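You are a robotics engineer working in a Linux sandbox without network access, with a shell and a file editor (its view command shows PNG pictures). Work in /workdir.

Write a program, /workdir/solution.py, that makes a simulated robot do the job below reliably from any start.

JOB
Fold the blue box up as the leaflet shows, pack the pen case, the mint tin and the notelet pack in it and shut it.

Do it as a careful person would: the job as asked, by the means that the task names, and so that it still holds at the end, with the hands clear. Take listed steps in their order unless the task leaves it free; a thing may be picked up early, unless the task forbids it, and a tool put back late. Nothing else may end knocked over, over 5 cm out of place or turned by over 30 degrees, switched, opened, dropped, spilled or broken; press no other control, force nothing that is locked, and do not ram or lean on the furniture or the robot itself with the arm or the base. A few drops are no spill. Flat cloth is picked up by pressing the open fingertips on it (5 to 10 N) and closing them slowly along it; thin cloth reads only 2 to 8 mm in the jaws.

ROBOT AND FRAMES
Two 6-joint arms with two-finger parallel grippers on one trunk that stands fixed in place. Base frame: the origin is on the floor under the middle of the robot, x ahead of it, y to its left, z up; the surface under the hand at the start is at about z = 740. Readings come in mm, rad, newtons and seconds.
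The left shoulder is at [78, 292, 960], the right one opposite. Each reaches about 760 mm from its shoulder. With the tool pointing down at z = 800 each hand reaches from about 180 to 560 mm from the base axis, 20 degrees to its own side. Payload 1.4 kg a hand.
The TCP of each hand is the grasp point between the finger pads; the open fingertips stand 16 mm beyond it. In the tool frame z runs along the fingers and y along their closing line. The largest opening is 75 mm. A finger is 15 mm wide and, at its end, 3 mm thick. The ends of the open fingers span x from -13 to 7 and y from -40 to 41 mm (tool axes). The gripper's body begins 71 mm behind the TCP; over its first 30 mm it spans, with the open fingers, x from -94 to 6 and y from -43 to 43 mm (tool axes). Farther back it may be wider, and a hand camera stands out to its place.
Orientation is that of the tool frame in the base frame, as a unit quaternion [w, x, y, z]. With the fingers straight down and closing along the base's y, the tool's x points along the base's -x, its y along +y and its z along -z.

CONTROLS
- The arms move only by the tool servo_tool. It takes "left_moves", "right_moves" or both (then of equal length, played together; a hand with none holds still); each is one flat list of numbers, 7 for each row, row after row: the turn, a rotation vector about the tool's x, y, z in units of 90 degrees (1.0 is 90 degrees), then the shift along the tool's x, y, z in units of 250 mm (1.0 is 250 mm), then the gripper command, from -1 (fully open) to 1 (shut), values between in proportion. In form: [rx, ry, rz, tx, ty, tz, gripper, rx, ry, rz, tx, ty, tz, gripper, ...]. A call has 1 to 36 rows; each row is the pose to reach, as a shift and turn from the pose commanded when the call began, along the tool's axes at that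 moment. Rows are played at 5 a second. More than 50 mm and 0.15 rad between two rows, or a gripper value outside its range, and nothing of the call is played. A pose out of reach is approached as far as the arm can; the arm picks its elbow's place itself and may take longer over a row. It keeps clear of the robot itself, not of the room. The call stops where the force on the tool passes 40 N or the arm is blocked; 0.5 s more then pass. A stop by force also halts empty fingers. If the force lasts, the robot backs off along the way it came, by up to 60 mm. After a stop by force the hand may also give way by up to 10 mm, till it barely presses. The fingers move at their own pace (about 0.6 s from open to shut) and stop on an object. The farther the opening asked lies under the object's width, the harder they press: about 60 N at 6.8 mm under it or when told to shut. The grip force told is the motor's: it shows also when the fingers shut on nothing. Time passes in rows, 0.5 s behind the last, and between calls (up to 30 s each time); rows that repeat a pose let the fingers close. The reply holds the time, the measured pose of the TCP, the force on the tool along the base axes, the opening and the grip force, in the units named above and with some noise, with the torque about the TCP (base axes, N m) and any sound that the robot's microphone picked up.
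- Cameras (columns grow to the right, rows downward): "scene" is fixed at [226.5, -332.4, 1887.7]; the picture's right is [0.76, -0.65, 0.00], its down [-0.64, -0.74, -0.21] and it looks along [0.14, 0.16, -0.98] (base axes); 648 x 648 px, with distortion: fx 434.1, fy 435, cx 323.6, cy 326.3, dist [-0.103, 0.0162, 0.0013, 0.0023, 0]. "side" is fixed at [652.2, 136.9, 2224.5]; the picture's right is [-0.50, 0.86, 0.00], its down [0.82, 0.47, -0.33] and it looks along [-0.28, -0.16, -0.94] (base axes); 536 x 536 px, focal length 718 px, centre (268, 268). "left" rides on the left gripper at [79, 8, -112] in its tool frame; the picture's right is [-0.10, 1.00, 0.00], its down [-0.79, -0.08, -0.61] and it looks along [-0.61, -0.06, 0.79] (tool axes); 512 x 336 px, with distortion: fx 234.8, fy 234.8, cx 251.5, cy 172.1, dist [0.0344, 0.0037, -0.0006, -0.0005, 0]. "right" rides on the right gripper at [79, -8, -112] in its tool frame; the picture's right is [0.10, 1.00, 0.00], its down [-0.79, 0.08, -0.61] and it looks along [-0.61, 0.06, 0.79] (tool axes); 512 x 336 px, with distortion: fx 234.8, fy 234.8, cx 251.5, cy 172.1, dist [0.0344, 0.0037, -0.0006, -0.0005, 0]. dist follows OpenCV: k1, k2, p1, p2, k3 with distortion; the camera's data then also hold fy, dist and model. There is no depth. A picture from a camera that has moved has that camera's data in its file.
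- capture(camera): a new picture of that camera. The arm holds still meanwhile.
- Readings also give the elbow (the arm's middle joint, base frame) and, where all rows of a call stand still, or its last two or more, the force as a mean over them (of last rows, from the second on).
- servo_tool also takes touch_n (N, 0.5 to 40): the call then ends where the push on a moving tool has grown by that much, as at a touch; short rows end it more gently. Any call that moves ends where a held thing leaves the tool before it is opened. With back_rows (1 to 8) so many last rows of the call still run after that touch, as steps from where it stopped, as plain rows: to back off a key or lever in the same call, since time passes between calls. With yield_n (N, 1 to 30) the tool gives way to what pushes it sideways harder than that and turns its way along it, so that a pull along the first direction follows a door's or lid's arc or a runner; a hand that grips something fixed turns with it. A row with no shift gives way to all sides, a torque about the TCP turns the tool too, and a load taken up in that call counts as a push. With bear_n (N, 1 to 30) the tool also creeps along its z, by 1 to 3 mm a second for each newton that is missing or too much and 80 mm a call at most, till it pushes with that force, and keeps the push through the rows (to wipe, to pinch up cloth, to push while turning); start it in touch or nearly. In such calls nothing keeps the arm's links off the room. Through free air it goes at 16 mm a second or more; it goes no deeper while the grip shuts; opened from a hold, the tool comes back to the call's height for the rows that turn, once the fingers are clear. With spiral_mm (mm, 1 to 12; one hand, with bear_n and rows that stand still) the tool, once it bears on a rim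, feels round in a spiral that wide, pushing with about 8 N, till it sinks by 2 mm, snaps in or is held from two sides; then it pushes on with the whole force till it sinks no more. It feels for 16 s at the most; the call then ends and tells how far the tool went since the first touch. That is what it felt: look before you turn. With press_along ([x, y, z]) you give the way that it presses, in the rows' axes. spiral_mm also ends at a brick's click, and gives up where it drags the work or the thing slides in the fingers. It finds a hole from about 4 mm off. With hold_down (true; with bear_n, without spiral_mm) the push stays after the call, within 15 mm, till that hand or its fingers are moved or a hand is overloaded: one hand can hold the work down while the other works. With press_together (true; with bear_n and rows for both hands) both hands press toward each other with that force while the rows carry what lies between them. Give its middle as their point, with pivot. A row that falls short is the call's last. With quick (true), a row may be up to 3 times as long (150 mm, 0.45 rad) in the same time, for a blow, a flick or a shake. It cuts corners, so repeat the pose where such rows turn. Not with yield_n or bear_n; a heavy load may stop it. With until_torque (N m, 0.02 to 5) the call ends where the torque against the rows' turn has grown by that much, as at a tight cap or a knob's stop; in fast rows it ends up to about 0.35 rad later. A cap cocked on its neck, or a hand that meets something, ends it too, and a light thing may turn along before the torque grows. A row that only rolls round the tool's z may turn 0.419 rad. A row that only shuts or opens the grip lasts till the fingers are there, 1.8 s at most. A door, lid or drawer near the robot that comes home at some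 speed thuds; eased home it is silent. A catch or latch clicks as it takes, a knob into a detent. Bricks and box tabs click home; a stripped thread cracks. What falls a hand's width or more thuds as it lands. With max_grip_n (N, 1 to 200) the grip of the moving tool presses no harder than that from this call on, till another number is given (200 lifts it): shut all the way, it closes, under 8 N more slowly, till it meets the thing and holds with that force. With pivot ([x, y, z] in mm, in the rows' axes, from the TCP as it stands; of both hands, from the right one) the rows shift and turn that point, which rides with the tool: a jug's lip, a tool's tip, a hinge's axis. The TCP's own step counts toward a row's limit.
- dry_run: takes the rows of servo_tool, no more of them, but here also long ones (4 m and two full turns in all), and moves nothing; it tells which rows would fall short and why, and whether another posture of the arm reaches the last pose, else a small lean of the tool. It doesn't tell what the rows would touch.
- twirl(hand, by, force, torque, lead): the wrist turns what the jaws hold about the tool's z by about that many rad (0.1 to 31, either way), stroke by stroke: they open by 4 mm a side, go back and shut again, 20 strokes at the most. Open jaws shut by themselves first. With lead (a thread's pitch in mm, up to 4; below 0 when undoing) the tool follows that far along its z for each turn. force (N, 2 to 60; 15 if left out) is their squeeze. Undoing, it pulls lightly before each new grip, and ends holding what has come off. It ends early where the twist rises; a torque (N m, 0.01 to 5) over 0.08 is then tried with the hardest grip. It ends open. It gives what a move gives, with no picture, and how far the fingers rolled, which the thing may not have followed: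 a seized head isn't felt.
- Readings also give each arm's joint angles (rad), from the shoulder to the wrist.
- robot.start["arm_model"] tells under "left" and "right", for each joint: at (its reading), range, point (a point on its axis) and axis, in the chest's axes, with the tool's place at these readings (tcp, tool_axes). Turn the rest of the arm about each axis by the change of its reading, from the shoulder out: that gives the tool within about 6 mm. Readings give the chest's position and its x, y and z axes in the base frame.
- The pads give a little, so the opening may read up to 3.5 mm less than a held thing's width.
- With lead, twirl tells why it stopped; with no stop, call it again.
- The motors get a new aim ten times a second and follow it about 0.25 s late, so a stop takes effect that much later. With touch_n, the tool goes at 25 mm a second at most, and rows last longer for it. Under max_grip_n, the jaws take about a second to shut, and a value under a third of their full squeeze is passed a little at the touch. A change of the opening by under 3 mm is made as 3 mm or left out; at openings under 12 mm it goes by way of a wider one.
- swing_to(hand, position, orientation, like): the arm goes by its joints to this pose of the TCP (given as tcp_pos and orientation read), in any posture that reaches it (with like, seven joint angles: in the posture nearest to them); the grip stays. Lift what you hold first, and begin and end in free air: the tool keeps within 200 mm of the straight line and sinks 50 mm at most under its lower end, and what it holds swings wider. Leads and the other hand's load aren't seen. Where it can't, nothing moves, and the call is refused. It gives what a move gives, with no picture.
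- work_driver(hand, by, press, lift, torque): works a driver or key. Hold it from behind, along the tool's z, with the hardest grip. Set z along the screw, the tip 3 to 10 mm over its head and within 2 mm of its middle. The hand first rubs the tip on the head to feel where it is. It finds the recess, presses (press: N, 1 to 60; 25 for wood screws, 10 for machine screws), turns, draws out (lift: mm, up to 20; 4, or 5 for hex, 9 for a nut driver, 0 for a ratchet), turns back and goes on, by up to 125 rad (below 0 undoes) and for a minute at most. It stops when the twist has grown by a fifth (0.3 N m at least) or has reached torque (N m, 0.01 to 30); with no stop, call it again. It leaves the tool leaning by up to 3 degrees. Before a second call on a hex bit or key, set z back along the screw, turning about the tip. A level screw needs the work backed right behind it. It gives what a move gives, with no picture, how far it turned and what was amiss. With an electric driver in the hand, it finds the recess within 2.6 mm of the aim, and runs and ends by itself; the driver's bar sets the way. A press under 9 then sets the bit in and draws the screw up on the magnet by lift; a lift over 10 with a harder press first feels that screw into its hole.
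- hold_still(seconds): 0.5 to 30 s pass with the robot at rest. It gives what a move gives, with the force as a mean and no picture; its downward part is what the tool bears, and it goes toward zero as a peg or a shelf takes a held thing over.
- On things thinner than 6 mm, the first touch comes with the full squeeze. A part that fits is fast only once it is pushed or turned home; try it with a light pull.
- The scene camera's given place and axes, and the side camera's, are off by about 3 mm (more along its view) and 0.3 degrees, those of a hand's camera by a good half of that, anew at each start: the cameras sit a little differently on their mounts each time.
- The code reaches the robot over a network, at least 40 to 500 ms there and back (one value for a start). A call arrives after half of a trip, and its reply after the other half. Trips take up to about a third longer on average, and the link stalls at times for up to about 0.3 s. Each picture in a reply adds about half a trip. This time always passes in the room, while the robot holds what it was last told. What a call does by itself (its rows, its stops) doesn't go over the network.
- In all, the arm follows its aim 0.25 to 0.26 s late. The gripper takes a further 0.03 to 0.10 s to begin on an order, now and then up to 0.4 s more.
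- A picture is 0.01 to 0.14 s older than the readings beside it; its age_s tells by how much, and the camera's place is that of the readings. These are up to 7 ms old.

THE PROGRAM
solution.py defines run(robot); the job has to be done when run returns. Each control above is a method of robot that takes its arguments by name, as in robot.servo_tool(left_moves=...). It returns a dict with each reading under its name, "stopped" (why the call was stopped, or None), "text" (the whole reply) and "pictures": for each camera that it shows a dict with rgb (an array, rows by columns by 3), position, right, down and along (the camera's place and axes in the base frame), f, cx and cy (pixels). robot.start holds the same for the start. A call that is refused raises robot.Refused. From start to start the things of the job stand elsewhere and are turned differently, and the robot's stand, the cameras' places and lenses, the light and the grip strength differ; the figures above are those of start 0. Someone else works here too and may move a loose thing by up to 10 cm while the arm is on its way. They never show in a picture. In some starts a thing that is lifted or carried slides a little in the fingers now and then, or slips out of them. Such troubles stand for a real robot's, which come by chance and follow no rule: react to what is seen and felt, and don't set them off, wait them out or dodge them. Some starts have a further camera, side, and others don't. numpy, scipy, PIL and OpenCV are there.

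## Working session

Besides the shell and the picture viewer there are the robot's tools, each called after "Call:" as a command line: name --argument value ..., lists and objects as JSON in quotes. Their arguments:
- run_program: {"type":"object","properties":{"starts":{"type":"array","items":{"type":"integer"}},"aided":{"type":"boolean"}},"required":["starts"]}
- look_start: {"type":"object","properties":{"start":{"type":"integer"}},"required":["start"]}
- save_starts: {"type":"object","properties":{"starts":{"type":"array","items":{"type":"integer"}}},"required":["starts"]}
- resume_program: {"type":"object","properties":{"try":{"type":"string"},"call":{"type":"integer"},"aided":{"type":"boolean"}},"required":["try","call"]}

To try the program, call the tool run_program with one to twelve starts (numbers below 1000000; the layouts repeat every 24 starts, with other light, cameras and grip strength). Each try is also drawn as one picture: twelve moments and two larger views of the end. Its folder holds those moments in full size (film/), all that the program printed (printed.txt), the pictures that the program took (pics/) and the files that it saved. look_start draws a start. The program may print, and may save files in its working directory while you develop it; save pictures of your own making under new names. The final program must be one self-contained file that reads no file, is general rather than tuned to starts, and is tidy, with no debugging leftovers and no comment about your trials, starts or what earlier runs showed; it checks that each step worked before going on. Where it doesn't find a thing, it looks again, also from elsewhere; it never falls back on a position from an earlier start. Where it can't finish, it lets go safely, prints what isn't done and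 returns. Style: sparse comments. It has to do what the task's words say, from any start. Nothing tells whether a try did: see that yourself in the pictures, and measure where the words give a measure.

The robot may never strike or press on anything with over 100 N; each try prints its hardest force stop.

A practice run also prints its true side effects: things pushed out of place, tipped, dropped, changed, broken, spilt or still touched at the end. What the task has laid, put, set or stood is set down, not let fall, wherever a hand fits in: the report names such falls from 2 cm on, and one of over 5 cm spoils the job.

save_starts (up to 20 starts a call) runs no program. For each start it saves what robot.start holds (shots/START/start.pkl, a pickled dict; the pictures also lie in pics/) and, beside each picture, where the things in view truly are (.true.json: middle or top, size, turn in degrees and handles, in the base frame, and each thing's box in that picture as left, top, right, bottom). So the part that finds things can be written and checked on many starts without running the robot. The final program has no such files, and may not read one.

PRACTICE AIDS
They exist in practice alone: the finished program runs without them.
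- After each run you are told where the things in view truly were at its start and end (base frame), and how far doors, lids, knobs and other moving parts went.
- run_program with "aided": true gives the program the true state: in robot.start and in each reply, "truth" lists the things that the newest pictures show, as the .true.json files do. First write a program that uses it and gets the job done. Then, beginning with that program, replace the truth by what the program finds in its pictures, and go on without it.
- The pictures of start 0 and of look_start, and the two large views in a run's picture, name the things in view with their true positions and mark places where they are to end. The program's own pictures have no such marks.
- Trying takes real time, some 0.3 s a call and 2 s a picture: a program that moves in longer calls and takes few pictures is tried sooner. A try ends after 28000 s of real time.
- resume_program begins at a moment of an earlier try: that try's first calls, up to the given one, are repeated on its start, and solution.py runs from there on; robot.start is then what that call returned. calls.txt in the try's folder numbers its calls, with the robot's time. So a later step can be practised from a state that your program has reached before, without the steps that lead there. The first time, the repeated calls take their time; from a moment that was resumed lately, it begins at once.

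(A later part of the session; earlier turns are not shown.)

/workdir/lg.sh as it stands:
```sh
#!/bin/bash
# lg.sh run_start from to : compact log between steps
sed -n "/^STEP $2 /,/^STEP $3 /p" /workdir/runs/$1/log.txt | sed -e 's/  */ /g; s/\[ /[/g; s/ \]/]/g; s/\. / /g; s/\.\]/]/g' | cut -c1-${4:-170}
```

```bash
cd /workdir && sed -n 960,1418p lib.py
```

```text
# How far inside the crease the hind finger presses, the opening, the push and the grip.
FLAT_STROKE, RAISED_STROKE = (19, 75, 28, 17), (6, 66, 18, 24)
PUSH_LIMITS = 26, 26, 23, 28, 21, 26, 23, 19


class Job(Bench):
    def __init__(self, robot):
        super().__init__(robot)
        self.open_sides = [1, -1]

    def survey(self):
        views = self.find_box()
        x, y, yaw = self.state['place']
        if not 90 < yaw % 360 < 270:
            self.state.update(mirror=-self.state['mirror'], place=np.array([x, -y, (180 - yaw) % 360]))
        self.front, self.back = ('left', 'right')[::self.state['mirror']]
        self.edge = find_table_edge(self.state, views[1])
        self.calibrate(views[1])

    def lookouts(self, hand, count):
        """Unlike postures from which the hand's camera sees the blank's outline."""
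        aims = []
        for side, lean, tilt, u, v, distance in product(range(0, 360, 45), (-25, 10), (-25, 0, 25), (-70, 70),
                                                        (-140, 0, 140, 280), (130, 200)):
            R = turn(Z, side) @ turn(X, tilt) @ tool(X, lean)
            sight = R @ [-0.5, 0, 0.87]
            if sight[2] * distance < -95:
                aims.append(self.box.aim([u, v, 0] - distance * sight, R, 75, TIP))
        batch = Aim(*stacked(aim[:2] for aim in aims), 75)
        good = np.flatnonzero((self.ease(hand, batch) > 16) & (batch.bulk()[..., 0] > 150).all(1)
                              & (batch.bulk()[..., 1] * SIGN[hand] > -150).all(1))
        q, chosen = batch.joints(hand)[good] * [3, 3, 2, 1, 1, 0.7], [0]
        for _ in range(count):
            chosen.append(norm(q[:, None] - q[chosen[1:] or chosen], axis=2).min(1).argmax())
        return [aims[good[k]] for k in sorted(chosen[1:], key=lambda k: q[k, 5])]

    def calibrate(self, overview):
        """Learn the errors of the joints' readings and of the cameras' mounts from views of the flat blank."""
        views, spread = [overview], {'place': PLACE, ('mount', 'scene'): np.array([3, 3, 6, 0.3, 0.3, 0.3])}
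        for hand in SIGN:
            spread['arm', hand] = np.array([0.5, 0.4, 0.5, 3, 1.5, 3, 14, 5, 2])
            spread['mount', hand] = np.array([1.3, 1.3, 1, 0.2, 0.2, 0.2])
            for aim in self.lookouts(hand, 7):
                with suppress(Failed):
                    self.travel(hand, aim)
                views.append(self.view(hand))
            self.park(hand)
        before, after = [placed(self.state, [view])['place'] for view in (overview, self.view('scene'))]
        if apart(before, after) > 4 or not self.believe(views, spread, scales=COARSE):
            raise Failed('the blank has moved')

    def side_fold(self, s):
        return Fold(('side', s), [(hand, partial(on_side, partial(side_crease, s, camera, v), lean))
                                  for lean in (15, 25, 33, 40) for v in (0, -45, 45) for hand in SIGN for camera in (1, -1)],
                    lies=70, start=90, end=148, away=70, grip=200)

    def ear_fold(self, s, e):
        return Fold(('ear', s, e), [(self.back if e > 0 else self.front, partial(on_ear, s, e, flip, lean))
                                    for lean in (12, 0, -15, 30) for flip in (1, -1)],
                    lies=-6, start=30, end=150, away=60, grip=30)

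    def wing_fold(self, s, angles):
        return Fold(('wing', s), [(self.back, partial(on_wing, s, lean, angles)) for lean in (-18, -5, -30)],
                    lies=0, start=25, end=153, away=92, grip=30)

    def flap_fold(self, angles):
        return Fold('flap', [(self.back, partial(on_flap, x, lean, angles)) for lean in (15, 30) for x in (10, 40)],
                    lies=0, start=10, end=135, away=55, grip=30)

    def site(self, favourite, folds, angles):
        """A place for the box near the favourite one, on the table and with all these folds in reach."""
        shifts = np.array(list(product(range(-60, 61, 10), range(-40, 41, 10), range(-16, 17, 4))))
        boxes = stacked(map(self.at, favourite + shifts))
        outline = np.stack([boxes.point(p) for p in corners(HOME, angles)], 1)
        ease = [np.max([self.ease(hand, *stages(fold, boxes, pose)) for hand, pose in fold.ways], 0) for fold in folds]
        ease += [self.room(outline) / 2, (boxes.origin[:, 0] - self.edge - 75) / 2]
        return favourite + shifts[np.argmax(np.min(ease, 0).clip(max=8) - apart(shifts, 0) / 30)]

    def plan(self):
        tray = {**SHUT, 'back': 41, 'lid': 5, 'flap': 0, ('wing', 1): 0, ('wing', -1): 0}
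        self.work = self.site([410, 10, 180], [self.side_fold(s) for s in (1, -1)]
                              + [self.ear_fold(s, e) for s in (1, -1) for e in (1, -1)], {})
        self.turned = self.site([440, 110, 154], [self.wing_fold(s, {**tray, 'back': back})
                                                  for s in (1, -1) for back in (38, 43)], tray)
        self.packing = self.site([390, 110, 180], [self.flap_fold(tray)], tray)
        sweeps = (self.state['place'], {}), (self.work + [0, 45, 0], {}), (self.turned, SHUT), (self.packing, SHUT)
        used = np.any([drawn(to_cells(along_edges(corners(self.at(place), angles))), MAP.shape[:2])
                       for end, angles in sweeps for place in np.linspace(self.work, end, 8)], 0)
        self.free = cv2.distanceTransform(np.uint8(~used), cv2.DIST_L2, 5) * CELL
        self.items = {name: self.locate(name) for name in ITEMS}
        table = [*self.ends, *[item.origin[1] + rim for item in self.items.values() for rim in (-125, 125)]]
        self.ends = min(table), max(table)

    def make_room(self, name):
        """Set the item aside if it lies where the box or the hands will go."""
        def gaps(item):
            centres, radius = np.array([item.point(ball[:3]) for ball in balls_of(name)]), balls_of(name)[0, 3]
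            others = [other.point(balls_of(key)[:, :3]) for key, other in self.items.items() if key != name]
            return [gap.min(0) - radius for gap in (sample(self.free, to_cells(centres)), centres[..., 0] - self.edge,
                                                    cKDTree(np.concatenate(others)).query(centres)[0] - 30,
                                                    self.room(centres[..., None, :]))]

        item = self.items[name] = self.items.get(name) or self.locate(name)
        hand = 'left' if item.origin[1] > 0 else 'right'
        if gaps(item)[0] > 15 and self.grasp_ease(hand, (0, 15), item) > 8:
            return
        spots = stacked(standing(x, y, yaw, 1) for x in range(220, 620, 20) for yaw in range(0, 180, 30)
                        for y in SIGN[hand] * np.arange(100, 461, 20))
        hand, grasp = self.pick(name)
        ease = [3 * self.grasp_ease(hand, way, spots) for way in (grasp, (0, 15))]
        k = np.argmax(np.min(gaps(spots) + ease, 0).clip(max=36) - norm(spots.origin - item.origin, axis=1) / 40)
        self.put(name, hand, grasp, lambda box: Frame(spots.origin[k], spots.R[k]), 20)

    def hook(self, hand, crease, inset, opening, press, grip, limit, seconds):
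        """Press one finger on the card, catch its edge with the other, and rock the hand to lift that edge.

        Returns the opening at which the jaws held the card. Once it is pinched, they keep it.
        """
        def rock(tilt, width, push=0, height=0):
            return tip(crease(self.box), complex(inset, 2 + height), -tilt, width, HIND_FINGER, (0.18 - 1j) * push)

        self.go(hand, rock(-4, opening, height=11), step=25, max_grip_n=grip)
        self.settle(hand)
        try:
            self.go(hand, rock(-4, opening), rock(-4, opening, press), step=6)
            press *= limit / max(self.reply[hand + '_force'][2], limit)
            self.go(hand, rock(-4, WALL + inset, press).but(width=0), rest=3)
            self.go(hand, rock(7, self.width(hand) - 2, press).but(width=0), rock(33, self.width(hand) - 10, 0.8 * press).but(width=0),
                    swing=6, max_grip_n=23)
            self.wait(seconds)
            held = self.width(hand)
            if not 0.8 < held < 8:
                self.go(hand, rock(33, held, 10).but(width=0), rock(30, 75, 10), rock(28, 75, height=3), rock(10, 75, height=30))
            return held
        except Failed:
            self.go(hand, self.aim[hand].but(40 * Z, force=ZERO), step=15)
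            self.let_go(hand, 75, 0)
            return 0

    def hover(self, crease, box):
        return tip(crease(box), 19 + 70j, 0, 75, HIND_FINGER)

    def draw_nearer(self):
        hand = 'left' if self.box.point(60 * Y)[1] > 0 else 'right'
        self.park(*SIGN)
        self.hold_down(hand, 60, 14)
        self.go(hand, self.aim[hand].but((self.at(self.work).origin - self.box.origin).clip(-90, 90)), step=10)
        self.release(hand)

    def lift_side(self):
        ways = [(hand, partial(side_crease, s, camera, v)) for s in self.open_sides for v in (0, -30, 30, -60, 60, -75, 75)
                for hand in SIGN for camera in (1, -1)]
        try:
            hand, crease = self.choose(ways, lambda crease: [self.hover(crease, self.box)] + [
                tip(crease(self.box), 19 + 2j, tilt, 70, HIND_FINGER, push) for tilt, push in ((5, 0), (4, 5 - 28j), (-38, 0))], least=4)
        except Failed:
            self.draw_nearer()
            raise
        name = 'side', crease.args[0]
        self.state.setdefault(name, 0)
        self.park(OTHER[hand])
        for limit in PUSH_LIMITS:
            self.approach(hand, partial(self.hover, crease), [name])
            held = self.hook(hand, crease, *(FLAT_STROKE if self.state[name] < 12 else RAISED_STROKE), limit, seconds=3)
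            if 0.8 < held < 8:
                break
            self.state[name] = min(self.state[name] + (15 if held > 8 else 5), 40)
        else:
            raise Failed('its edge does not come up')
        self.state[name] = 68
        self.go(hand, on_side(crease, 15, self.box, 122, -9))
        self.wait(4)
        self.check_grip(hand, CARD)
        self.go(hand, on_side(crease, 15, self.box, 92, -9))
        self.let_go(hand, opening=44, away=80)
        self.confirm(hand, name)
        return name[1]

    def bring_blank(self):
        ways = [way for s in (1, -1) if self.state.get(('side', s), 0) > 50 for way in self.side_fold(s).ways]
        for _ in range(4):
            start = self.state['place']
            if apart(self.work, start) < 14:
                return
            for share in 1, 0.7, 0.4:
                places = np.linspace(start, start + share * (self.work - start), 3)
                with suppress(Failed):
                    hand, pose = self.choose(ways, lambda pose: [pose(self.at(p), away=a) for p in places for a in (0, 70)])
                    break
            else:
                break
            self.park(OTHER[hand])
            self.straddle(hand, pose, 70, 200, loose=[('side', 1), ('side', -1)])
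            self.pinch(hand, pose(self.box))
            self.drag(hand, pose, places[-1])
            self.let_go(hand, opening=44)
            self.look(hand)
        raise Failed('it does not get there')

    def crease(self, fold, loose=()):
        """Pinch a panel and hold it folded so far that it springs back to about a right angle."""
        hand, pose = self.choose(fold.ways, partial(stages, fold, self.box))
        if not self.aim[OTHER[hand]].force.any():
            self.park(OTHER[hand])
        angle = self.state.setdefault(fold.panel, 0)
        start, rest = max(fold.start, angle), 0.68 * fold.end - 14.5
        self.straddle(hand, partial(around, pose, start, angle), fold.away, fold.grip, loose=loose)
        self.pinch(hand, pose(self.box, start))
        self.state[fold.panel] = max(angle, rest / 2)
        self.go(hand, *[pose(self.box, angle) for angle in np.linspace(start, fold.end, 7)], step=20, swing=7)
        self.wait(8)
        self.check_grip(hand, CARD)
        self.state[fold.panel] = rest
        self.go(hand, *[pose(self.box, angle) for angle in np.linspace(fold.end, rest, 4)],
                pose(self.box, rest).but(width=26), step=20, rest=2)
        self.go(hand, pose(self.box, rest, fold.away).but(width=26), step=25)
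        self.confirm(hand, fold.panel)

    def fold_side(self):
        lifted = [s for s in self.open_sides if self.state.get(('side', s), 0) > 50]
        if len(self.open_sides) == 1:
            self.bring_blank()
        s = lifted[0] if lifted else self.lift_side()
        self.bring_blank()
        self.state.update({('ear', s, e): -6 for e in (1, -1)})
        self.crease(self.side_fold(s), [('side', s)])
        self.open_sides.remove(s)

    def fold_ear(self, s, e):
        hand = self.back if e > 0 else self.front
        self.release(hand)
        if not self.aim[OTHER[hand]].force.any():
            self.park(hand)
        self.hold_down(OTHER[hand], -e * 120, 15)
        self.crease(self.ear_fold(s, e))

    def lift_front(self):
        self.release(self.back)
        self.park(self.back)
        self.state.setdefault('inner', 0)
        for limit in PUSH_LIMITS:
            self.approach(self.front, partial(self.hover, top_crease), ['inner'])
            if self.state['inner'] > 7:
                return
            self.hook(self.front, top_crease, *FLAT_STROKE, limit, seconds=4)
            self.state['inner'] = 8
        raise Failed('its edge does not come up')

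    def push_front(self, angle, place, tilt, width, force=0):
        return tip(self.box, FRONT - (place + 1.5j) * arc(-angle), tilt, width, FORE_FINGER, 1j * force * arc(-angle))

    def raise_front(self):
        """Scoop the wall up, and break the crease of its top while the jaws keep the next crease straight."""
        def scoop(box, place):
            return tip(box, place, 50, 40, FORE_FINGER)

        def clamp(angle, tilt, push=0):
            return tip(self.box, FRONT - (WALL - 1.5) * arc(-angle) + 3j * (angle < 50), tilt, push=push)

        hand = self.front
        self.travel(hand, scoop(self.box, -208 + 60j))
        self.hold_down(self.back, 55, 22)
        self.approach(hand, partial(scoop, place=-208 + 60j))
        self.go(hand, scoop(self.box, -208 + 12j), step=20)
        self.settle(hand)
        self.go(hand, scoop(self.box, -205 + 4.5j), scoop(self.box, -182 + 4.5j), *[self.push_front(*row) for row in (
            (15, 66, 50, 40, 2), (38, 64, 50, 40, 3), (65, 62, 25, 40, 3), (88, 56, 2, 40, 3))], step=8)
        self.state.update(front=45)
        self.go(hand, self.push_front(88, 46, 2, 24, 2), step=8, max_grip_n=45)
        self.go(hand, clamp(84, 2).but(width=12))
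        self.settle(hand, Z)
        self.go(hand, clamp(84, 2).but(width=12), clamp(84, 2), rest=2)
        self.check_grip(hand, CARD)
        self.go(hand, clamp(70, 14, -1), clamp(55, 18, -1 - 3j), clamp(40, 8, -1 - 8j), clamp(25, 0, -2 - 10j),
                clamp(20, -25, -2 - 10j), step=8, swing=4)
        if norm(self.lag(hand)) > 30:
            raise Failed('its top does not bend')
        self.wait(6)
        self.check_grip(hand, CARD)
        self.go(hand, clamp(36, 2), clamp(36, 2).but(width=40), step=10, rest=2)
        self.state.update(front=31, top=52, inner=12)
        self.go(hand, clamp(36, 2).but(80 * Z, width=40), step=25)

    def roll_front(self):
        """Push the wall up against the ears, roll its inner part down over them, and stroke its tabs into their slots."""
        def roll(height, tilt, width, push, y=-93):
            return tip(self.box, complex(y, height), tilt, width, FORE_FINGER, push)

        hand = self.front
        self.hold_down(self.back, 55, 22)
        self.approach(hand, lambda box: tip(box, -185 + 70j, 50, 44, FORE_FINGER))
        self.go(hand, roll(22, 56, 44, 0, -176), step=20, max_grip_n=200)
        self.settle(hand)
        self.go(hand, roll(19, 56, 44, 0, -157), roll(28, 56, 44, 2, -129), roll(28, 56, 44, 5 - 2j), step=10)
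        self.go(hand, *[roll(*row) for row in (
            (32, 40, 38, 5 - 5j), (34, 22, 35, 4 - 8j), (33, 0, 30, 4 - 8j), (24, 0, 30, 4 - 8j), (16, 0, 28, 3 - 8j),
            (8, 0, 28, 2 - 8j))], step=5, swing=5, rest=1)
        if self.lag(hand)[2] > 14:
            raise Failed('it does not roll over')
        for away, grip in (-11, 10), (-9, 10), (-9, 8), (-12, 13):
            self.go(hand, on_front(self.box, away), rest=4, max_grip_n=200)
            self.go(hand, on_front(self.box, -17).but(force=-12 * Z), step=2, rest=2, max_grip_n=grip)
            self.go(hand, on_front(self.box, -13))
            self.go(hand, on_front(self.box, -10).but(width=18), on_front(self.box, -4).but(width=24), step=2, rest=1)
            if self.clicks:
                break
        self.go(hand, on_front(self.box, 70).but(width=30), step=20)
        if not self.clicks:
            raise Failed('the tabs do not click')
        self.state.update(front=90, top=80, inner=100)

    def lock_front(self):
        def press(camera, box, height, force=0):
            return box.aim([0, -88 - 0.15 * force * camera, height], tool(camera * Y), 0, TIP, -force * Z)

        self.release(self.back)
        self.park(self.back)
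        hand, pose = self.choose([(self.front, partial(press, camera)) for camera in (-1, 1)], lambda pose: [pose(self.box, 51)])
        self.approach(hand, partial(pose, height=90))
        self.go(hand, pose(self.box, 58), step=15)
        self.settle(hand)
        self.go(hand, pose(self.box, 53), pose(self.box, 51, 8), pose(self.box, 51, 16), pose(self.box, 51, 24), step=4)
        if abs(self.lag(hand)[2] + 4) > 7:
            raise Failed('the wall does not stand')
        self.release(hand)
        self.state.update(top=88, inner=92)

    def raise_back(self):
        """Tip the tray to get a finger under the lid, and hold the back wall up with it."""
        hand = self.back
        self.hold_tray()
        self.drag(self.front, on_front, self.packing)
        self.look(self.front)
        box = self.box.child(-30 * X, np.eye(3))
        self.state.setdefault('back', 0)
        self.travel(hand, tip(box, 405 + 150j, -50, 75, HIND_FINGER))
        self.go(self.front, on_front(self.box.hinged(-93 * Y, X, 15)), swing=3, carrying=True)
        self.go(hand, tip(box, 405 + 66j, -50, 75, HIND_FINGER), under_lid(box, 18, 0, 170, -50, 75), step=25)
        self.go(self.front, on_front(self.box).but(force=-4 * Z), swing=3)
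        self.go(hand, *[under_lid(box, back, lid, 165, tilt, 48) for back, lid, tilt in (
            (35, 5, -50), (60, 10, -45), (80, 10, -40), (90, 22, -30))], step=25)
        self.wait(8)
        self.state.update(back=41, lid=5)
        self.go(hand, *[under_lid(box, back, 0, place, -42, 75) for back, place in (
            (92, 165), (70, 165), (48, 165), (34, 170), (34, 245))], step=25)
        self.travel(hand, tip(box, 340 + 210j, -25, 50))
        self.look(hand, ['back', 'lid'])
        if self.state['back'] < 25:
            raise Failed('the lid stays flat')

    def bring_tray(self, goal):
        self.hold_tray()
        if apart(goal, self.state['place']) > 14:
            self.drag(self.front, on_front, goal)
            self.hold_tray()

    def fold_wing(self, s):
        self.bring_tray(self.turned)
        self.crease(self.wing_fold(s, self.state), ['back'])

    def fold_flap(self):
        self.travel(self.back, tip(self.at(self.packing), 340 + 210j, -25, 50))
        self.bring_tray(self.packing)
        self.crease(self.flap_fold(self.state), ['back'])
        self.park(self.back)
        self.release(self.front)

    def pack(self, name):
        def slot(box):
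            u, v, yaw = SLOTS[name]
            return box.child([u, 3 + v * self.state['mirror'], CARD], turn(Z, yaw) * [1, self.state['mirror'], 1])

        self.put(name, *self.pick(name, slot(self.box)), slot, 68)

    def check_contents(self):
        self.park(*SIGN)
        for name in ITEMS:
            item, error = find_item(self.state, self.view('scene'), name)
            if error < 14 and abs(self.box.local(item.origin)).max() > 90:
                self.items[name] = item
                self.pack(name)

    def tuck_flap(self):
        """Tip the lid over; with a finger behind the box, bend the flap in and lower the lid."""
        def stop(place, tilt, width):
            return tip(self.box, place, tilt, width, FORE_FINGER, 1)

        def behind(place, force=0):
            return tip(self.box, place, -45, push=-force, x=-20)

        front, back = self.front, self.back
        self.travel(back, tip(self.box, 340 + 210j, -25))
        self.hold_tray()
        self.look(back, ['back'])
        self.go(back, *[under_lid(self.box, *row) for row in (
            (30, 7, 225, -35), (10, 4, 205, -45), (12, 4, 165, -58), (38, 7, 157, -58), (60, 10, 150, -55),
            (80, 12, 140, -50, 0, 1), (90, 15, 130, -45, 0, 2), (90, 32, 120, -45, 0, 2))], step=22)
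        self.go(front, stop(-93 + 22j, 0, 18), stop(-93 + 22j, 0, 18), stop(-93 + 40j, 10, 20), stop(-93 + 42j, 50, 20), step=10)
        self.go(back, under_lid(self.box, 90, 45, 116, -40, 0, 2), under_lid(self.box, 90, 60, 113, -40, 0, 2), step=12)
        self.state.update(back=90, lid=59)
        if self.lag(back)[2] > 9:
            raise Failed('a wing catches on a side')
        self.go(front, stop(-135 + 50j, 50, 30), stop(-150 + 120j, 40, 70), step=18)
        self.look(front, ['lid'])
        self.go(front, astride(self.box, 52, 50, 25, 36), astride(self.box, 66, 60, 25, 32, -2j), step=15)
        self.go(back, under_lid(self.box, 90, 45, 110, -40), behind(125 + 110j), behind(115 + 30j), behind(96 + 30j, 1), step=20)
        self.move({front: [astride(self.box, 68, 108, 25, 27, 4)], back: [behind(95 + 30j, 3)]}, step=5, swing=4, rest=2)
        self.go(front, astride(self.box, 82, 105, 25, 27, 4 - 3j), step=5)
        self.move({front: [astride(self.box, 83, 60, 25, 10, -4j)], back: [behind(95 + 30j, 1)]}, step=5, swing=4)

    def shut(self):
        if self.state['back'] + self.state['lid'] < 160:
            self.tuck_flap()
        else:
            self.approach(self.front, lambda box: astride(box, 90, 0, 15, -10).but(80 * Z), ['lid'])
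        self.go(self.front, astride(self.box, 90, 0, 15, -10, -12j), step=5)
        self.wait(8)
        self.state.update(SHUT)
        self.release(self.front)
        self.release(self.back)
        self.look(self.front, ['lid'])
        if self.state['lid'] < 85:
            raise Failed('the lid stands open')

    def steps(self):
        return [('find the box', self.survey), ('find the things', self.plan),
                *[(f'set the {name} aside', partial(self.make_room, name)) for name in ITEMS],
                ('fold a side up', self.fold_side), ('fold the other side up', self.fold_side),
                *[('fold an ear in', partial(self.fold_ear, s, e)) for e in (1, -1) for s in (1, -1)],
                ('lift the front wall', self.lift_front), ('fold the front wall up', self.raise_front),
                ('fold the inner wall down', self.roll_front), ('lock the front wall', self.lock_front),
                ('fold the back wall up', self.raise_back),
                *[('fold a wing in', partial(self.fold_wing, s)) for s in (1, -1)], ('fold the flap in', self.fold_flap),
                *[(f'pack the {name}', partial(self.pack, name)) for name in ITEMS],
                ('check the contents', self.check_contents), ('shut the lid', self.shut)]

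    def attempt(self, step):
        """After a failure, let go, look anew and ask for more room to spare."""
        for self.ample in 10, 10, 16:
            try:
                return step()
            except Failed:
                self.withdraw()
                self.find_box()
        step()


def run(robot):
    job = Job(robot)
    steps = job.steps()
    for k, (what, step) in enumerate(steps):
        try:
            job.attempt(step)
        except Failed as trouble:
            job.withdraw()
            print(f'Could not {what}: {trouble}. Not done:', ', '.join(name for name, _ in steps[k:]))
            return
    job.park(*SIGN)
```

```bash
cd /workdir && cat dv.py; ls runs/065_start50; ls runs | tail -15
```

```text
import pickle, builtins, os, glob, traceback, time, sys
np.set_printoptions(precision=1,suppress=True,linewidth=200)
def log(*a):
    with open('log.txt','a') as f: builtins.print(*[round(float(x),1) if isinstance(x,(float,np.floating)) else x for x in a],file=f)
BASEPIV={'back wall':(0,91.6),'front wall':(0,-91.6),'left side':(-96.5,0),'right side':(96.5,0)}
def short(k): return k if isinstance(k,str) else k[0][0]+''.join('+' if v>0 else '-' for v in k[1:])
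class Spy:
    def __init__(s,robot,n=0): s.r=robot; s.n=n; s.start=robot.start; s.Refused=robot.Refused; s.T={}; s.t=0
    def __getattr__(s,k):
        def f(**kw):
            r=getattr(s.r,k)(**kw); s.n+=1; s.t=r.get('time',s.t)
            if k=='capture': s.T.update({t['name']:t for t in r.get('truth',[])})
            else: s.T={}
            if k!='capture':
                x=[l for l in r['text'].split('\n') if l and not l.startswith(('time','left_','right_','chest','head')) and 'joints allow' not in l and 'stops so far' not in l and 'held still' not in l]
                if x: log('  !!',s.n,[l[:150] for l in x])
            return r
        return f
class Dev(Job):
    trace=False; shown={}; tb=None
    def truth(s):
        T=s.robot.T; m=s.state['mirror']; out={}
        if 'blue box' in T:
            A=[(0,0)];B=[T['blue box']['centre'][:2]]
            for n,p in BASEPIV.items():
                if 'blue box '+n in T: A.append(p);B.append(T['blue box '+n]['pivot'][:2])
            A=np.array(A);B=np.array(B);a=A-A.mean(0);b=B-B.mean(0); y=rad(T['blue box']['yaw'])
            th=np.arctan2((a[:,0]*b[:,1]-a[:,1]*b[:,0]).sum()+3300*np.sin(y),(a*b).sum()+3300*np.cos(y)); o=B.mean(0)-rotation(th*Z)[:2,:2]@A.mean(0)
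            out['place']=np.array([o[0],o[1]*m,(deg(th) if m>0 else 180-deg(th))%360]); out['tilt']=T['blue box'].get('tilt',0); s.tb=s.at(out['place'])
        N={'front':'front wall','top':'wall top','inner':'inner wall','back':'back wall','lid':'lid','flap':'lid flap'}
        for k in(1,-1):
            w='right' if k*m>0 else 'left'; N['side',k]=w+' side'; N['wing',k]=w+' lid wing'; N['ear',k,1]=w+' back ear'; N['ear',k,-1]=w+' front ear'
        out.update({k:T['blue box '+n]['now'] for k,n in N.items() if 'blue box '+n in T})
        return out
    def report(s,tag,est=True):
        t=s.truth(); w=[]
        if t:
            for k,v in t.items():
                if k=='place': continue
                e=s.state.get(k,0); bad=est and k!='tilt' and abs(e-v)>4
                if abs(v-s.shown.get(k,0))>1.9 or bad: w.append('%s=%.0f'%(short(k),v)+('(%.0f)'%e if bad else '')); s.shown[k]=v
            log('  ',tag,s.robot.n,t.get('place'),*(['err',s.state['place']-t['place']] if est and 'place' in t else []),*w)
        else:
            for k in PANELS:
                if abs(s.state.get(k,0)-s.shown.get(k,0))>1.9: s.shown[k]=s.state[k]; w.append('%s~%.0f'%(short(k),s.state[k]))
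            log('  ',tag,s.robot.n,s.state['place'],*w)
    def agreement(s,*a):
        s.ag=Job.agreement(s,*a); return s.ag
    def view(s,c):
        p=s.robot.capture(camera=c)['pictures'][c]; j=s.joints(c) if c in SIGN else None
        v=View(c,p,j); v.n=s.robot.n; v.rec=(v.n,c,{**p,'rgb':cv2.imencode('.png',p['rgb'])[1]},j); return v
    def believe(s,views,spread,guess=None,**g):
        with open('looks.pkl','ab') as f: pickle.dump((s.robot.n,dict(guess or s.state),spread,[v.rec for v in views],s.truth()),f)
        ok=Job.believe(s,views,spread,guess,**g); s.report('look %.2f'%s.ag); return ok
    def rep(s,h,tag=''):
        a=s.aim[h]; b=s.tb or s.box; P=s.pose(h)
        log('  ',s.robot.n,tag,h[0],'at',b.local(P.point(a.at)),'lag',s.lag(h)@b.R,'F',np.round(s.reply[h+'_force']@b.R).astype(int),'w',s.width(h),int(s.reply[h+'_gripper_force']))
    def peek(s):
        if AIDED:
            for c in ('side' if 'side' in s.robot.start['pictures'] else 'scene',)+tuple(h for h in SIGN if s.aim[h].point[2]<930): s.robot.capture(camera=c)
            s.report('    true',False)
    def move(s,paths,**k):
        fr=[f.name for f in traceback.extract_stack()][-3:-1]; who=fr[0] if fr[1]=='go' else fr[1]
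        if s.trace and who not in('travel','park','approach','let_go','hold_down','pinch','straddle'):
            n=max(map(len,paths.values()))
            for i in range(n):
                Job.move(s,{h:[p[min(i,len(p)-1)]] for h,p in paths.items()},**{**k,'rest':k.get('rest',0)*(i==n-1)})
                for h in paths: s.rep(h,who)
                s.peek()
        else:
            Job.move(s,paths,**k)
            if who not in('travel','park','approach','let_go'):
                for h in paths: s.rep(h,who)
    def wait(s,seconds):
        Job.wait(s,seconds)
        if traceback.extract_stack()[-2].name=='hook': s.rep(min(SIGN,key=lambda h:s.aim[h].point[2]),'hook')
        if seconds>2.5: s.peek()
    def withdraw(s):
        e=sys.exc_info()[1]
        if e: log('FAILED',s.robot.n,e,[f.name for f in traceback.extract_tb(e.__traceback__)][1:]); s.peek()
        Job.withdraw(s)
_find=find_item
def find_item(state,view,name,level=0):
    it,e=_find(state,view,name,level); t=JOB.robot.T.get(name)
    log('   item',JOB.robot.n,name,view.camera,level,it and it.origin[:2],it and deg(np.arctan2(it.R[1,0],it.R[0,0]))%180,'e',e,*(['true',t['centre'],t['yaw']%180,t['tilt']] if t else []))
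    return it,e
class Mock(Dev):
    def believe(s,views,spread,guess=None,**g):
        if guess:
            import dev; o,th=dev.flatpose(s.robot.r.T); s.state['place']=np.array([*o,deg(th)%360])
        return True
    def view(s,c):
        if c not in s.cache: s.cache[c]=Dev.view(s,c)
        return s.cache[c]
    def check_grip(s,*a): pass
    def draw_nearer(s): Job.draw_nearer(s); s.state['place']=s.state['place']+(s.work-s.state['place']).clip(-80,80)*[1,1,0]; log('  drawn')
    def fold_side(s):
        try: Job.fold_side(s)
        except Failed: Job.fold_side(s)
    def rep(s,*a): pass
    def peek(s): pass
    def lag(s,h): return ZERO
    def hook(s,*a,**k): Job.hook(s,*a,**k); s.clicks=1; return 2
    def locate(s,name): t=s.robot.r.T[name]; s.last=standing(*t['centre'][:2],t['yaw'],1); return s.last
    def pick(s,name,*a): s.last=s.items[name]; return Job.pick(s,name,*a)
    def put(s,name,hand,grasp,spot,away): s.last=spot(s.box); log('  put',name,hand,grasp,s.last.origin[:2]); Job.put(s,name,hand,grasp,spot,away)
    def choose(s,ways,aims,**k):
        h,p=Job.choose(s,ways,aims,**k); e=s.ease(h,*aims(p))
        if e<6: log('  tight',s.step,e,h,[getattr(a,'args',a) for a in p.args if not isinstance(a,dict)])
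        return h,p
    def play(s,rows,o):
        m=min((s.ease(h,a),margin(a.joints(h)),h) for r in rows for h,a in r.items())
        if m[0]<1: log('  LOW',s.step,[f.name for f in traceback.extract_stack()][-6:-3],*m)
        Job.play(s,rows,o)
def run(robot):
    global JOB,AIDED,find_item
    mock=hasattr(robot,'mock') and robot.mock is True; AIDED='truth' in robot.start; first=0; states={}
    if mock:
        j=Mock(Spy(robot)); j.cache={}; find_item=lambda *a:(j.last,0); log('=========',robot.layout)
    elif RESUME:
        first=RESUME[1]; n,d=pickle.load(open('/workdir/runs/%s/states.pkl'%RESUME[0],'rb'))[first]
        j=Dev.__new__(Dev); j.__dict__.update(pickle.loads(d)); j.__dict__.setdefault('ends',(-490,490));j.__dict__.setdefault('laden',None);j.__dict__.setdefault('packing',np.array([390,110,176]));j.__dict__.setdefault('open_sides',[1,-1]); j.robot=Spy(robot,n); j.robot.start={**robot.start,'pictures':j.cams}; AIDED=j.aided
        j.aim={h:Aim(*a) for h,a in j.aim.items()}; j.items={k:Frame(*v) for k,v in j.items.items()}; j.leaflet=Frame(*j.leaflet)
    else: j=Dev(Spy(robot)); j.cams=list(robot.start['pictures']); j.aided=AIDED
    JOB=j; t0=time.time()
    def save(k):
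        d={a:b for a,b in j.__dict__.items() if a not in('robot','tb')}; d['reply']={a:b for a,b in j.reply.items() if a!='pictures'}
        d.update(aim={h:tuple(a) for h,a in j.aim.items()},items={a:tuple(b) for a,b in j.items.items()},leaflet=tuple(j.leaflet))
        states[k]=j.robot.n,pickle.dumps(d); pickle.dump(states,open('states.pkl','wb'))
    try:
        for k,(what,step) in list(enumerate(j.steps()))[first:None if mock else STOP]:
            j.step=k; j.trace=k in TRACE and not mock
            if not mock:
                save(k)
                log('STEP',k,what,'call',j.robot.n,'t',int(j.robot.t),'real',int(time.time()-t0))
            step() if mock or k>=NORETRY else j.attempt(step)
            if k==0 and not mock: log('  calib',*[j.state['arm',h] for h in SIGN])
            if k==1: log('  plan',j.work,j.turned,'edge',j.edge,'leaflet',j.leaflet.origin[:2],j.leaflet_width)
        else:
            if not mock and STOP: save(STOP)
            log('END ok',j.robot.n,'t',int(j.robot.t),'real',int(time.time()-t0))
        j.peek()
        if 'extra' in globals() and not mock: j.trace=False; log('STEP 90 extra'); extra(j)
        if STOP is None: j.park(*SIGN); j.robot.hold_still(seconds=20); j.shown={}; j.peek()
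    except Failed as e: log('GAVE UP',j.step,j.robot.n,e,[f.name for f in traceback.extract_tb(e.__traceback__)][1:]); j.peek()
    except Exception: log('CRASH',j.step,traceback.format_exc()[-700:])
calls.txt
film
film.png
log.txt
looks.pkl
pics
printed.txt
solution.py
states.pkl
063_start43
063_start68
064_start24
065_start48
065_start49
065_start50
065_start52
065_start54
065_start56
065_start57
065_start58
065_start60
065_start63
065_start67
065_start92
```

View /workdir/runs/065_start50/film.png

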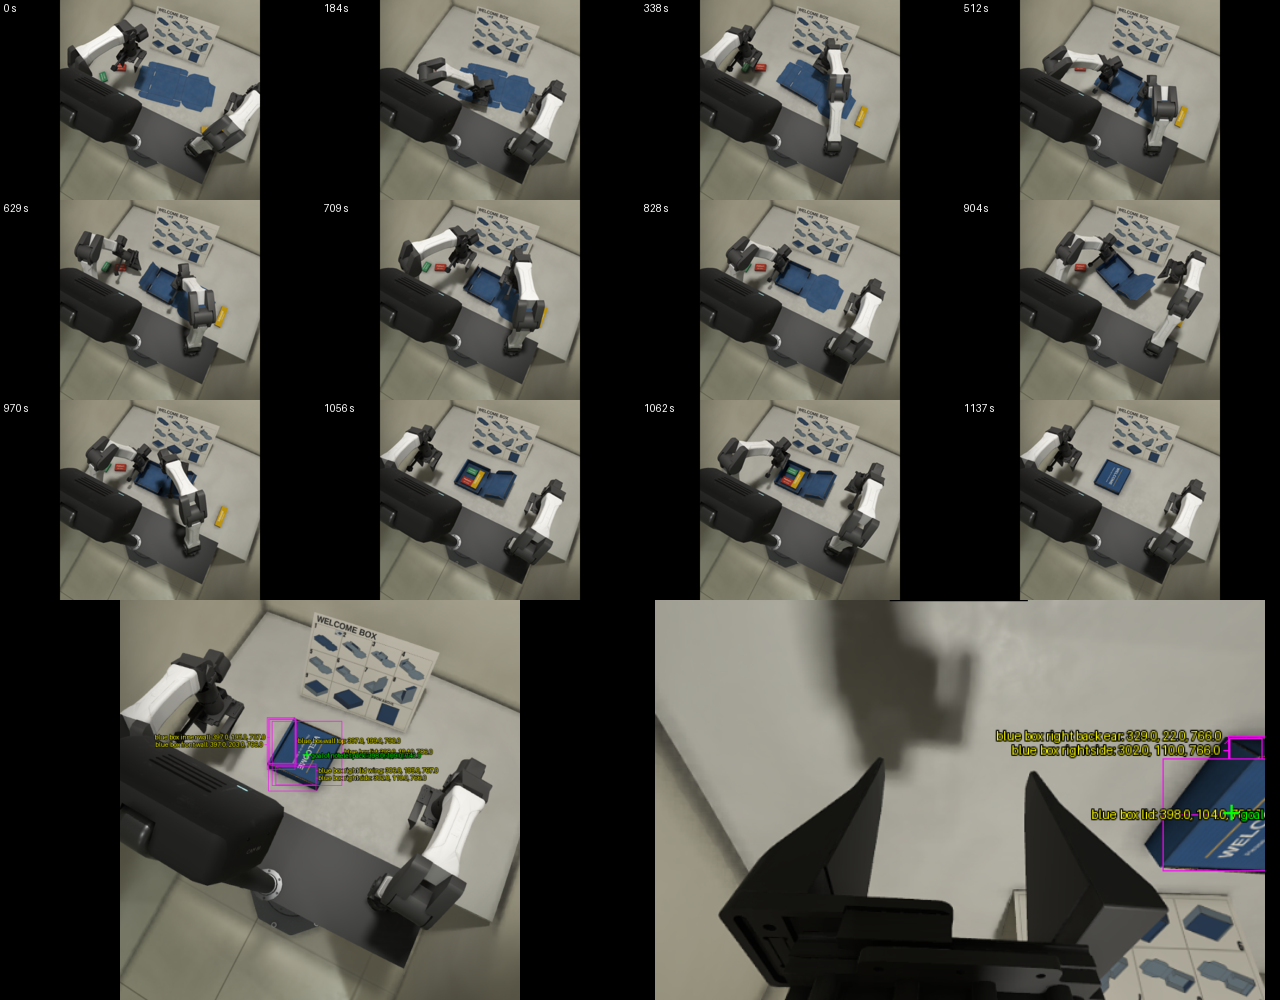

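```bash
cd /workdir && cat runs/065_start50/printed.txt | head -30; ./lg.sh 065_start50 11 13 | cut -c1-200 | head -120
```

```text
STEP 11 lift the front wall call 338 t 541 real 991
 look 0.97 344 [371.8 12.3 175.9] e--~88
 346 hook l at [9.6 -124.4 14.4] lag [-0.4 1.6 1.4] F [3 0 2] w 74.8 0
 347 hook l at [16.2 -126.9 -1.1] lag [6.2 -0.9 -3.1] F [-1 3 28] w 74.4 0
 348 hook l at [14.6 -129.3 -0] lag [4.6 -3.3 -2] F [1 -1 24] w 66.2 12
 349 hook l at [11.7 -132.6 0.8] lag [1.7 -6.6 -1.2] F [-2 -2 6] w 48.4 0
 350 hook l at [13.3 -112.7 -12.1] lag [3.3 13.3 -14.1] F [-1 -2 14] w 0.0 6
 351 hook l at [10.6 -127.5 28.7] lag [0.6 -1.5 -3.3] F [2 -1 1] w 74.4 0
 look 0.96 354 [370.7 6.9 176.1] inner~9
STEP 12 fold the front wall up call 355 t 567 real 1037
 look 0.94 359 [368.8 7.1 176]
 361 hold_down r at [9.2 55 15.9] lag [-0.8 -0 4.9] F [2 2 2] w 0.0 32
 362 hold_down r at [12.4 60.5 0] lag [2.4 5.5 -3] F [2 1 23] w 0.0 32
 look 0.92 365 [371.1 6 176.1]
 367 raise_front l at [7.6 -208.6 14.2] lag [-2.4 -0.6 2.2] F [1 0 1] w 39.6 0
 368 raise_front l at [9.7 -89.8 63] lag [-0.3 5.3 5.6] F [5 -6 2] w 39.6 0
 369 raise_front l at [7.5 -91.9 57.6] lag [-2.5 2.8 10.2] F [2 -3 5] w 24.4 0
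 370 raise_front l at [8.7 -101.7 52.5] lag [-1.3 -5.2 4.8] F [1 -2 2] w 11.8 1
 371 raise_front l at [8.9 -98.2 46.1] lag [-1.1 -1.7 -1.6] F [3 -1 2] w 2.4 55
 372 raise_front l at [10.5 -97.7 41.6] lag [0.5 37.6 21.2] F [5 4 27] w 2.8 55
FAILED 372 its top does not bend ['raise_front']
 !! 375 ['right hand out of reach, approached as far as the arm can: row 4 (row 4: the arm would meet the other arm; short by 5.0 mm and 0.017 rad)']
 !! 377 ['right hand out of reach, approached as far as the arm can: row 1 (row 1: the arm would meet the other arm; short by 24.0 mm and 0.0 rad)']
 !! 378 ['right hand out of reach, approached as far as the arm can: row 1 (row 1: the arm would meet the other arm; short by 16.0 mm and 0.0 rad)']
 look 0.97 384 [369.5 3.9 176.7] front~53
 look 0.94 389 [369 3.4 176.6] s-~86
 391 hold_down r at [8.5 56.1 13] lag [-1.5 1.1 2] F [3 1 3] w 0.0 32
 392 hold_down r at [12.7 58.9 0.1] lag [2.7 3.9 -2.9] F [2 1 22] w 0.0 31
 look 0.90 395 [370.3 3.8 176.9] front~51
 397 raise_front l at [7.9 -208.4 13.2] lag [-2.1 -0.4 1.2] F [0 0 2] w 40.0 0
 398 raise_front l at [11.4 -103.7 62.6] lag [1.4 -8.6 5.2] F [6 -7 4] w 39.6 0
 399 raise_front l at [10.2 -88.7 57.7] lag [0.2 6 10.3] F [-1 1 5] w 24.4 0
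 400 raise_front l at [9.7 -85.7 57.3] lag [-0.3 10.7 9.5] F [1 1 5] w 12.0 0
 401 raise_front l at [9.5 -85.1 54.5] lag [-0.5 11.3 6.8] F [5 0 8] w 0.0 0
FAILED 401 the fingers do not hold it ['raise_front', 'check_grip']
 look 0.94 411 [369.8 0.8 177] front~78
 look 0.91 415 [369 0.3 176.8]
 417 hold_down r at [7.5 55.6 13.4] lag [-2.5 0.6 2.4] F [0 1 2] w 0.0 32
 418 hold_down r at [12.8 61.3 -0.8] lag [2.8 6.3 -3.8] F [0 -1 22] w 0.0 32
 look 0.81 421 [369.8 0.7 177.2]
 423 raise_front l at [8.5 -209.8 12.3] lag [-1.5 -1.8 0.3] F [1 0 2] w 40.2 0
 424 raise_front l at [8.2 -82 61.7] lag [-1.8 13.1 4.3] F [-1 -2 1] w 40.2 0
 425 raise_front l at [6.7 -74.5 57] lag [-3.3 20.2 9.6] F [0 1 3] w 24.4 0
 426 raise_front l at [4.2 -78.3 57.8] lag [-5.8 18.2 10] F [-2 4 3] w 12.6 0
 427 raise_front l at [3.5 -76.9 55.1] lag [-6.5 19.6 7.4] F [1 3 5] w 0.0 16
FAILED 427 the fingers do not hold it ['raise_front', 'check_grip']
 look 0.95 437 [370.7 -0.9 177] inner~18
 look 0.92 441 [369.8 -1.7 176.8]
 443 hold_down r at [6.9 53.4 14.2] lag [-3.1 -1.6 3.2] F [1 0 2] w 0.0 29
 444 hold_down r at [12.3 56.9 0.6] lag [2.3 1.9 -2.4] F [-1 1 19] w 0.0 29
 look 0.84 447 [370.8 -1.5 177.1]
 449 raise_front l at [9.6 -207.9 13] lag [-0.4 0.1 1] F [0 -1 1] w 39.6 0
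 450 raise_front l at [7.8 -82.3 62.7] lag [-2.2 12.7 5.3] F [4 -5 1] w 39.6 0
 451 raise_front l at [6.3 -85.5 59.8] lag [-3.7 9.2 12.4] F [-2 1 8] w 26.0 12
 !! 452 ['stopped in row 1 (left hand): the held thing left the tool; the commanded pose is now the measured one']
 453 move l at [7.5 -108.5 51.5] lag [-2.5 -12 3.8] F [2 -4 4] w 12.6 5
 453 move r at [14.8 59.3 -0.9] lag [3.4 4 -3.9] F [0 -1 19] w 0.0 29
 453 raise_front l at [7.5 -108.5 51.5] lag [-2.5 -12 3.8] F [2 -4 4] w 12.6 5
 454 raise_front l at [6.9 -131.9 46.7] lag [-3.1 -35.4 -1] F [0 -8 4] w 2.0 55
 455 raise_front l at [7.6 -127.1 37.1] lag [-2.4 8.2 16.7] F [4 3 20] w 1.8 54
 457 raise_front l at [8.6 -126.8 31.2] lag [-1.4 2.4 -0.6] F [0 0 2] w 40.0 0
 458 raise_front l at [13.5 -128.6 104.6] lag [3.5 0.6 -7.2] F [0 0 -2] w 40.0 0
STEP 13 fold the inner wall down call 458 t 759 real 1406
```

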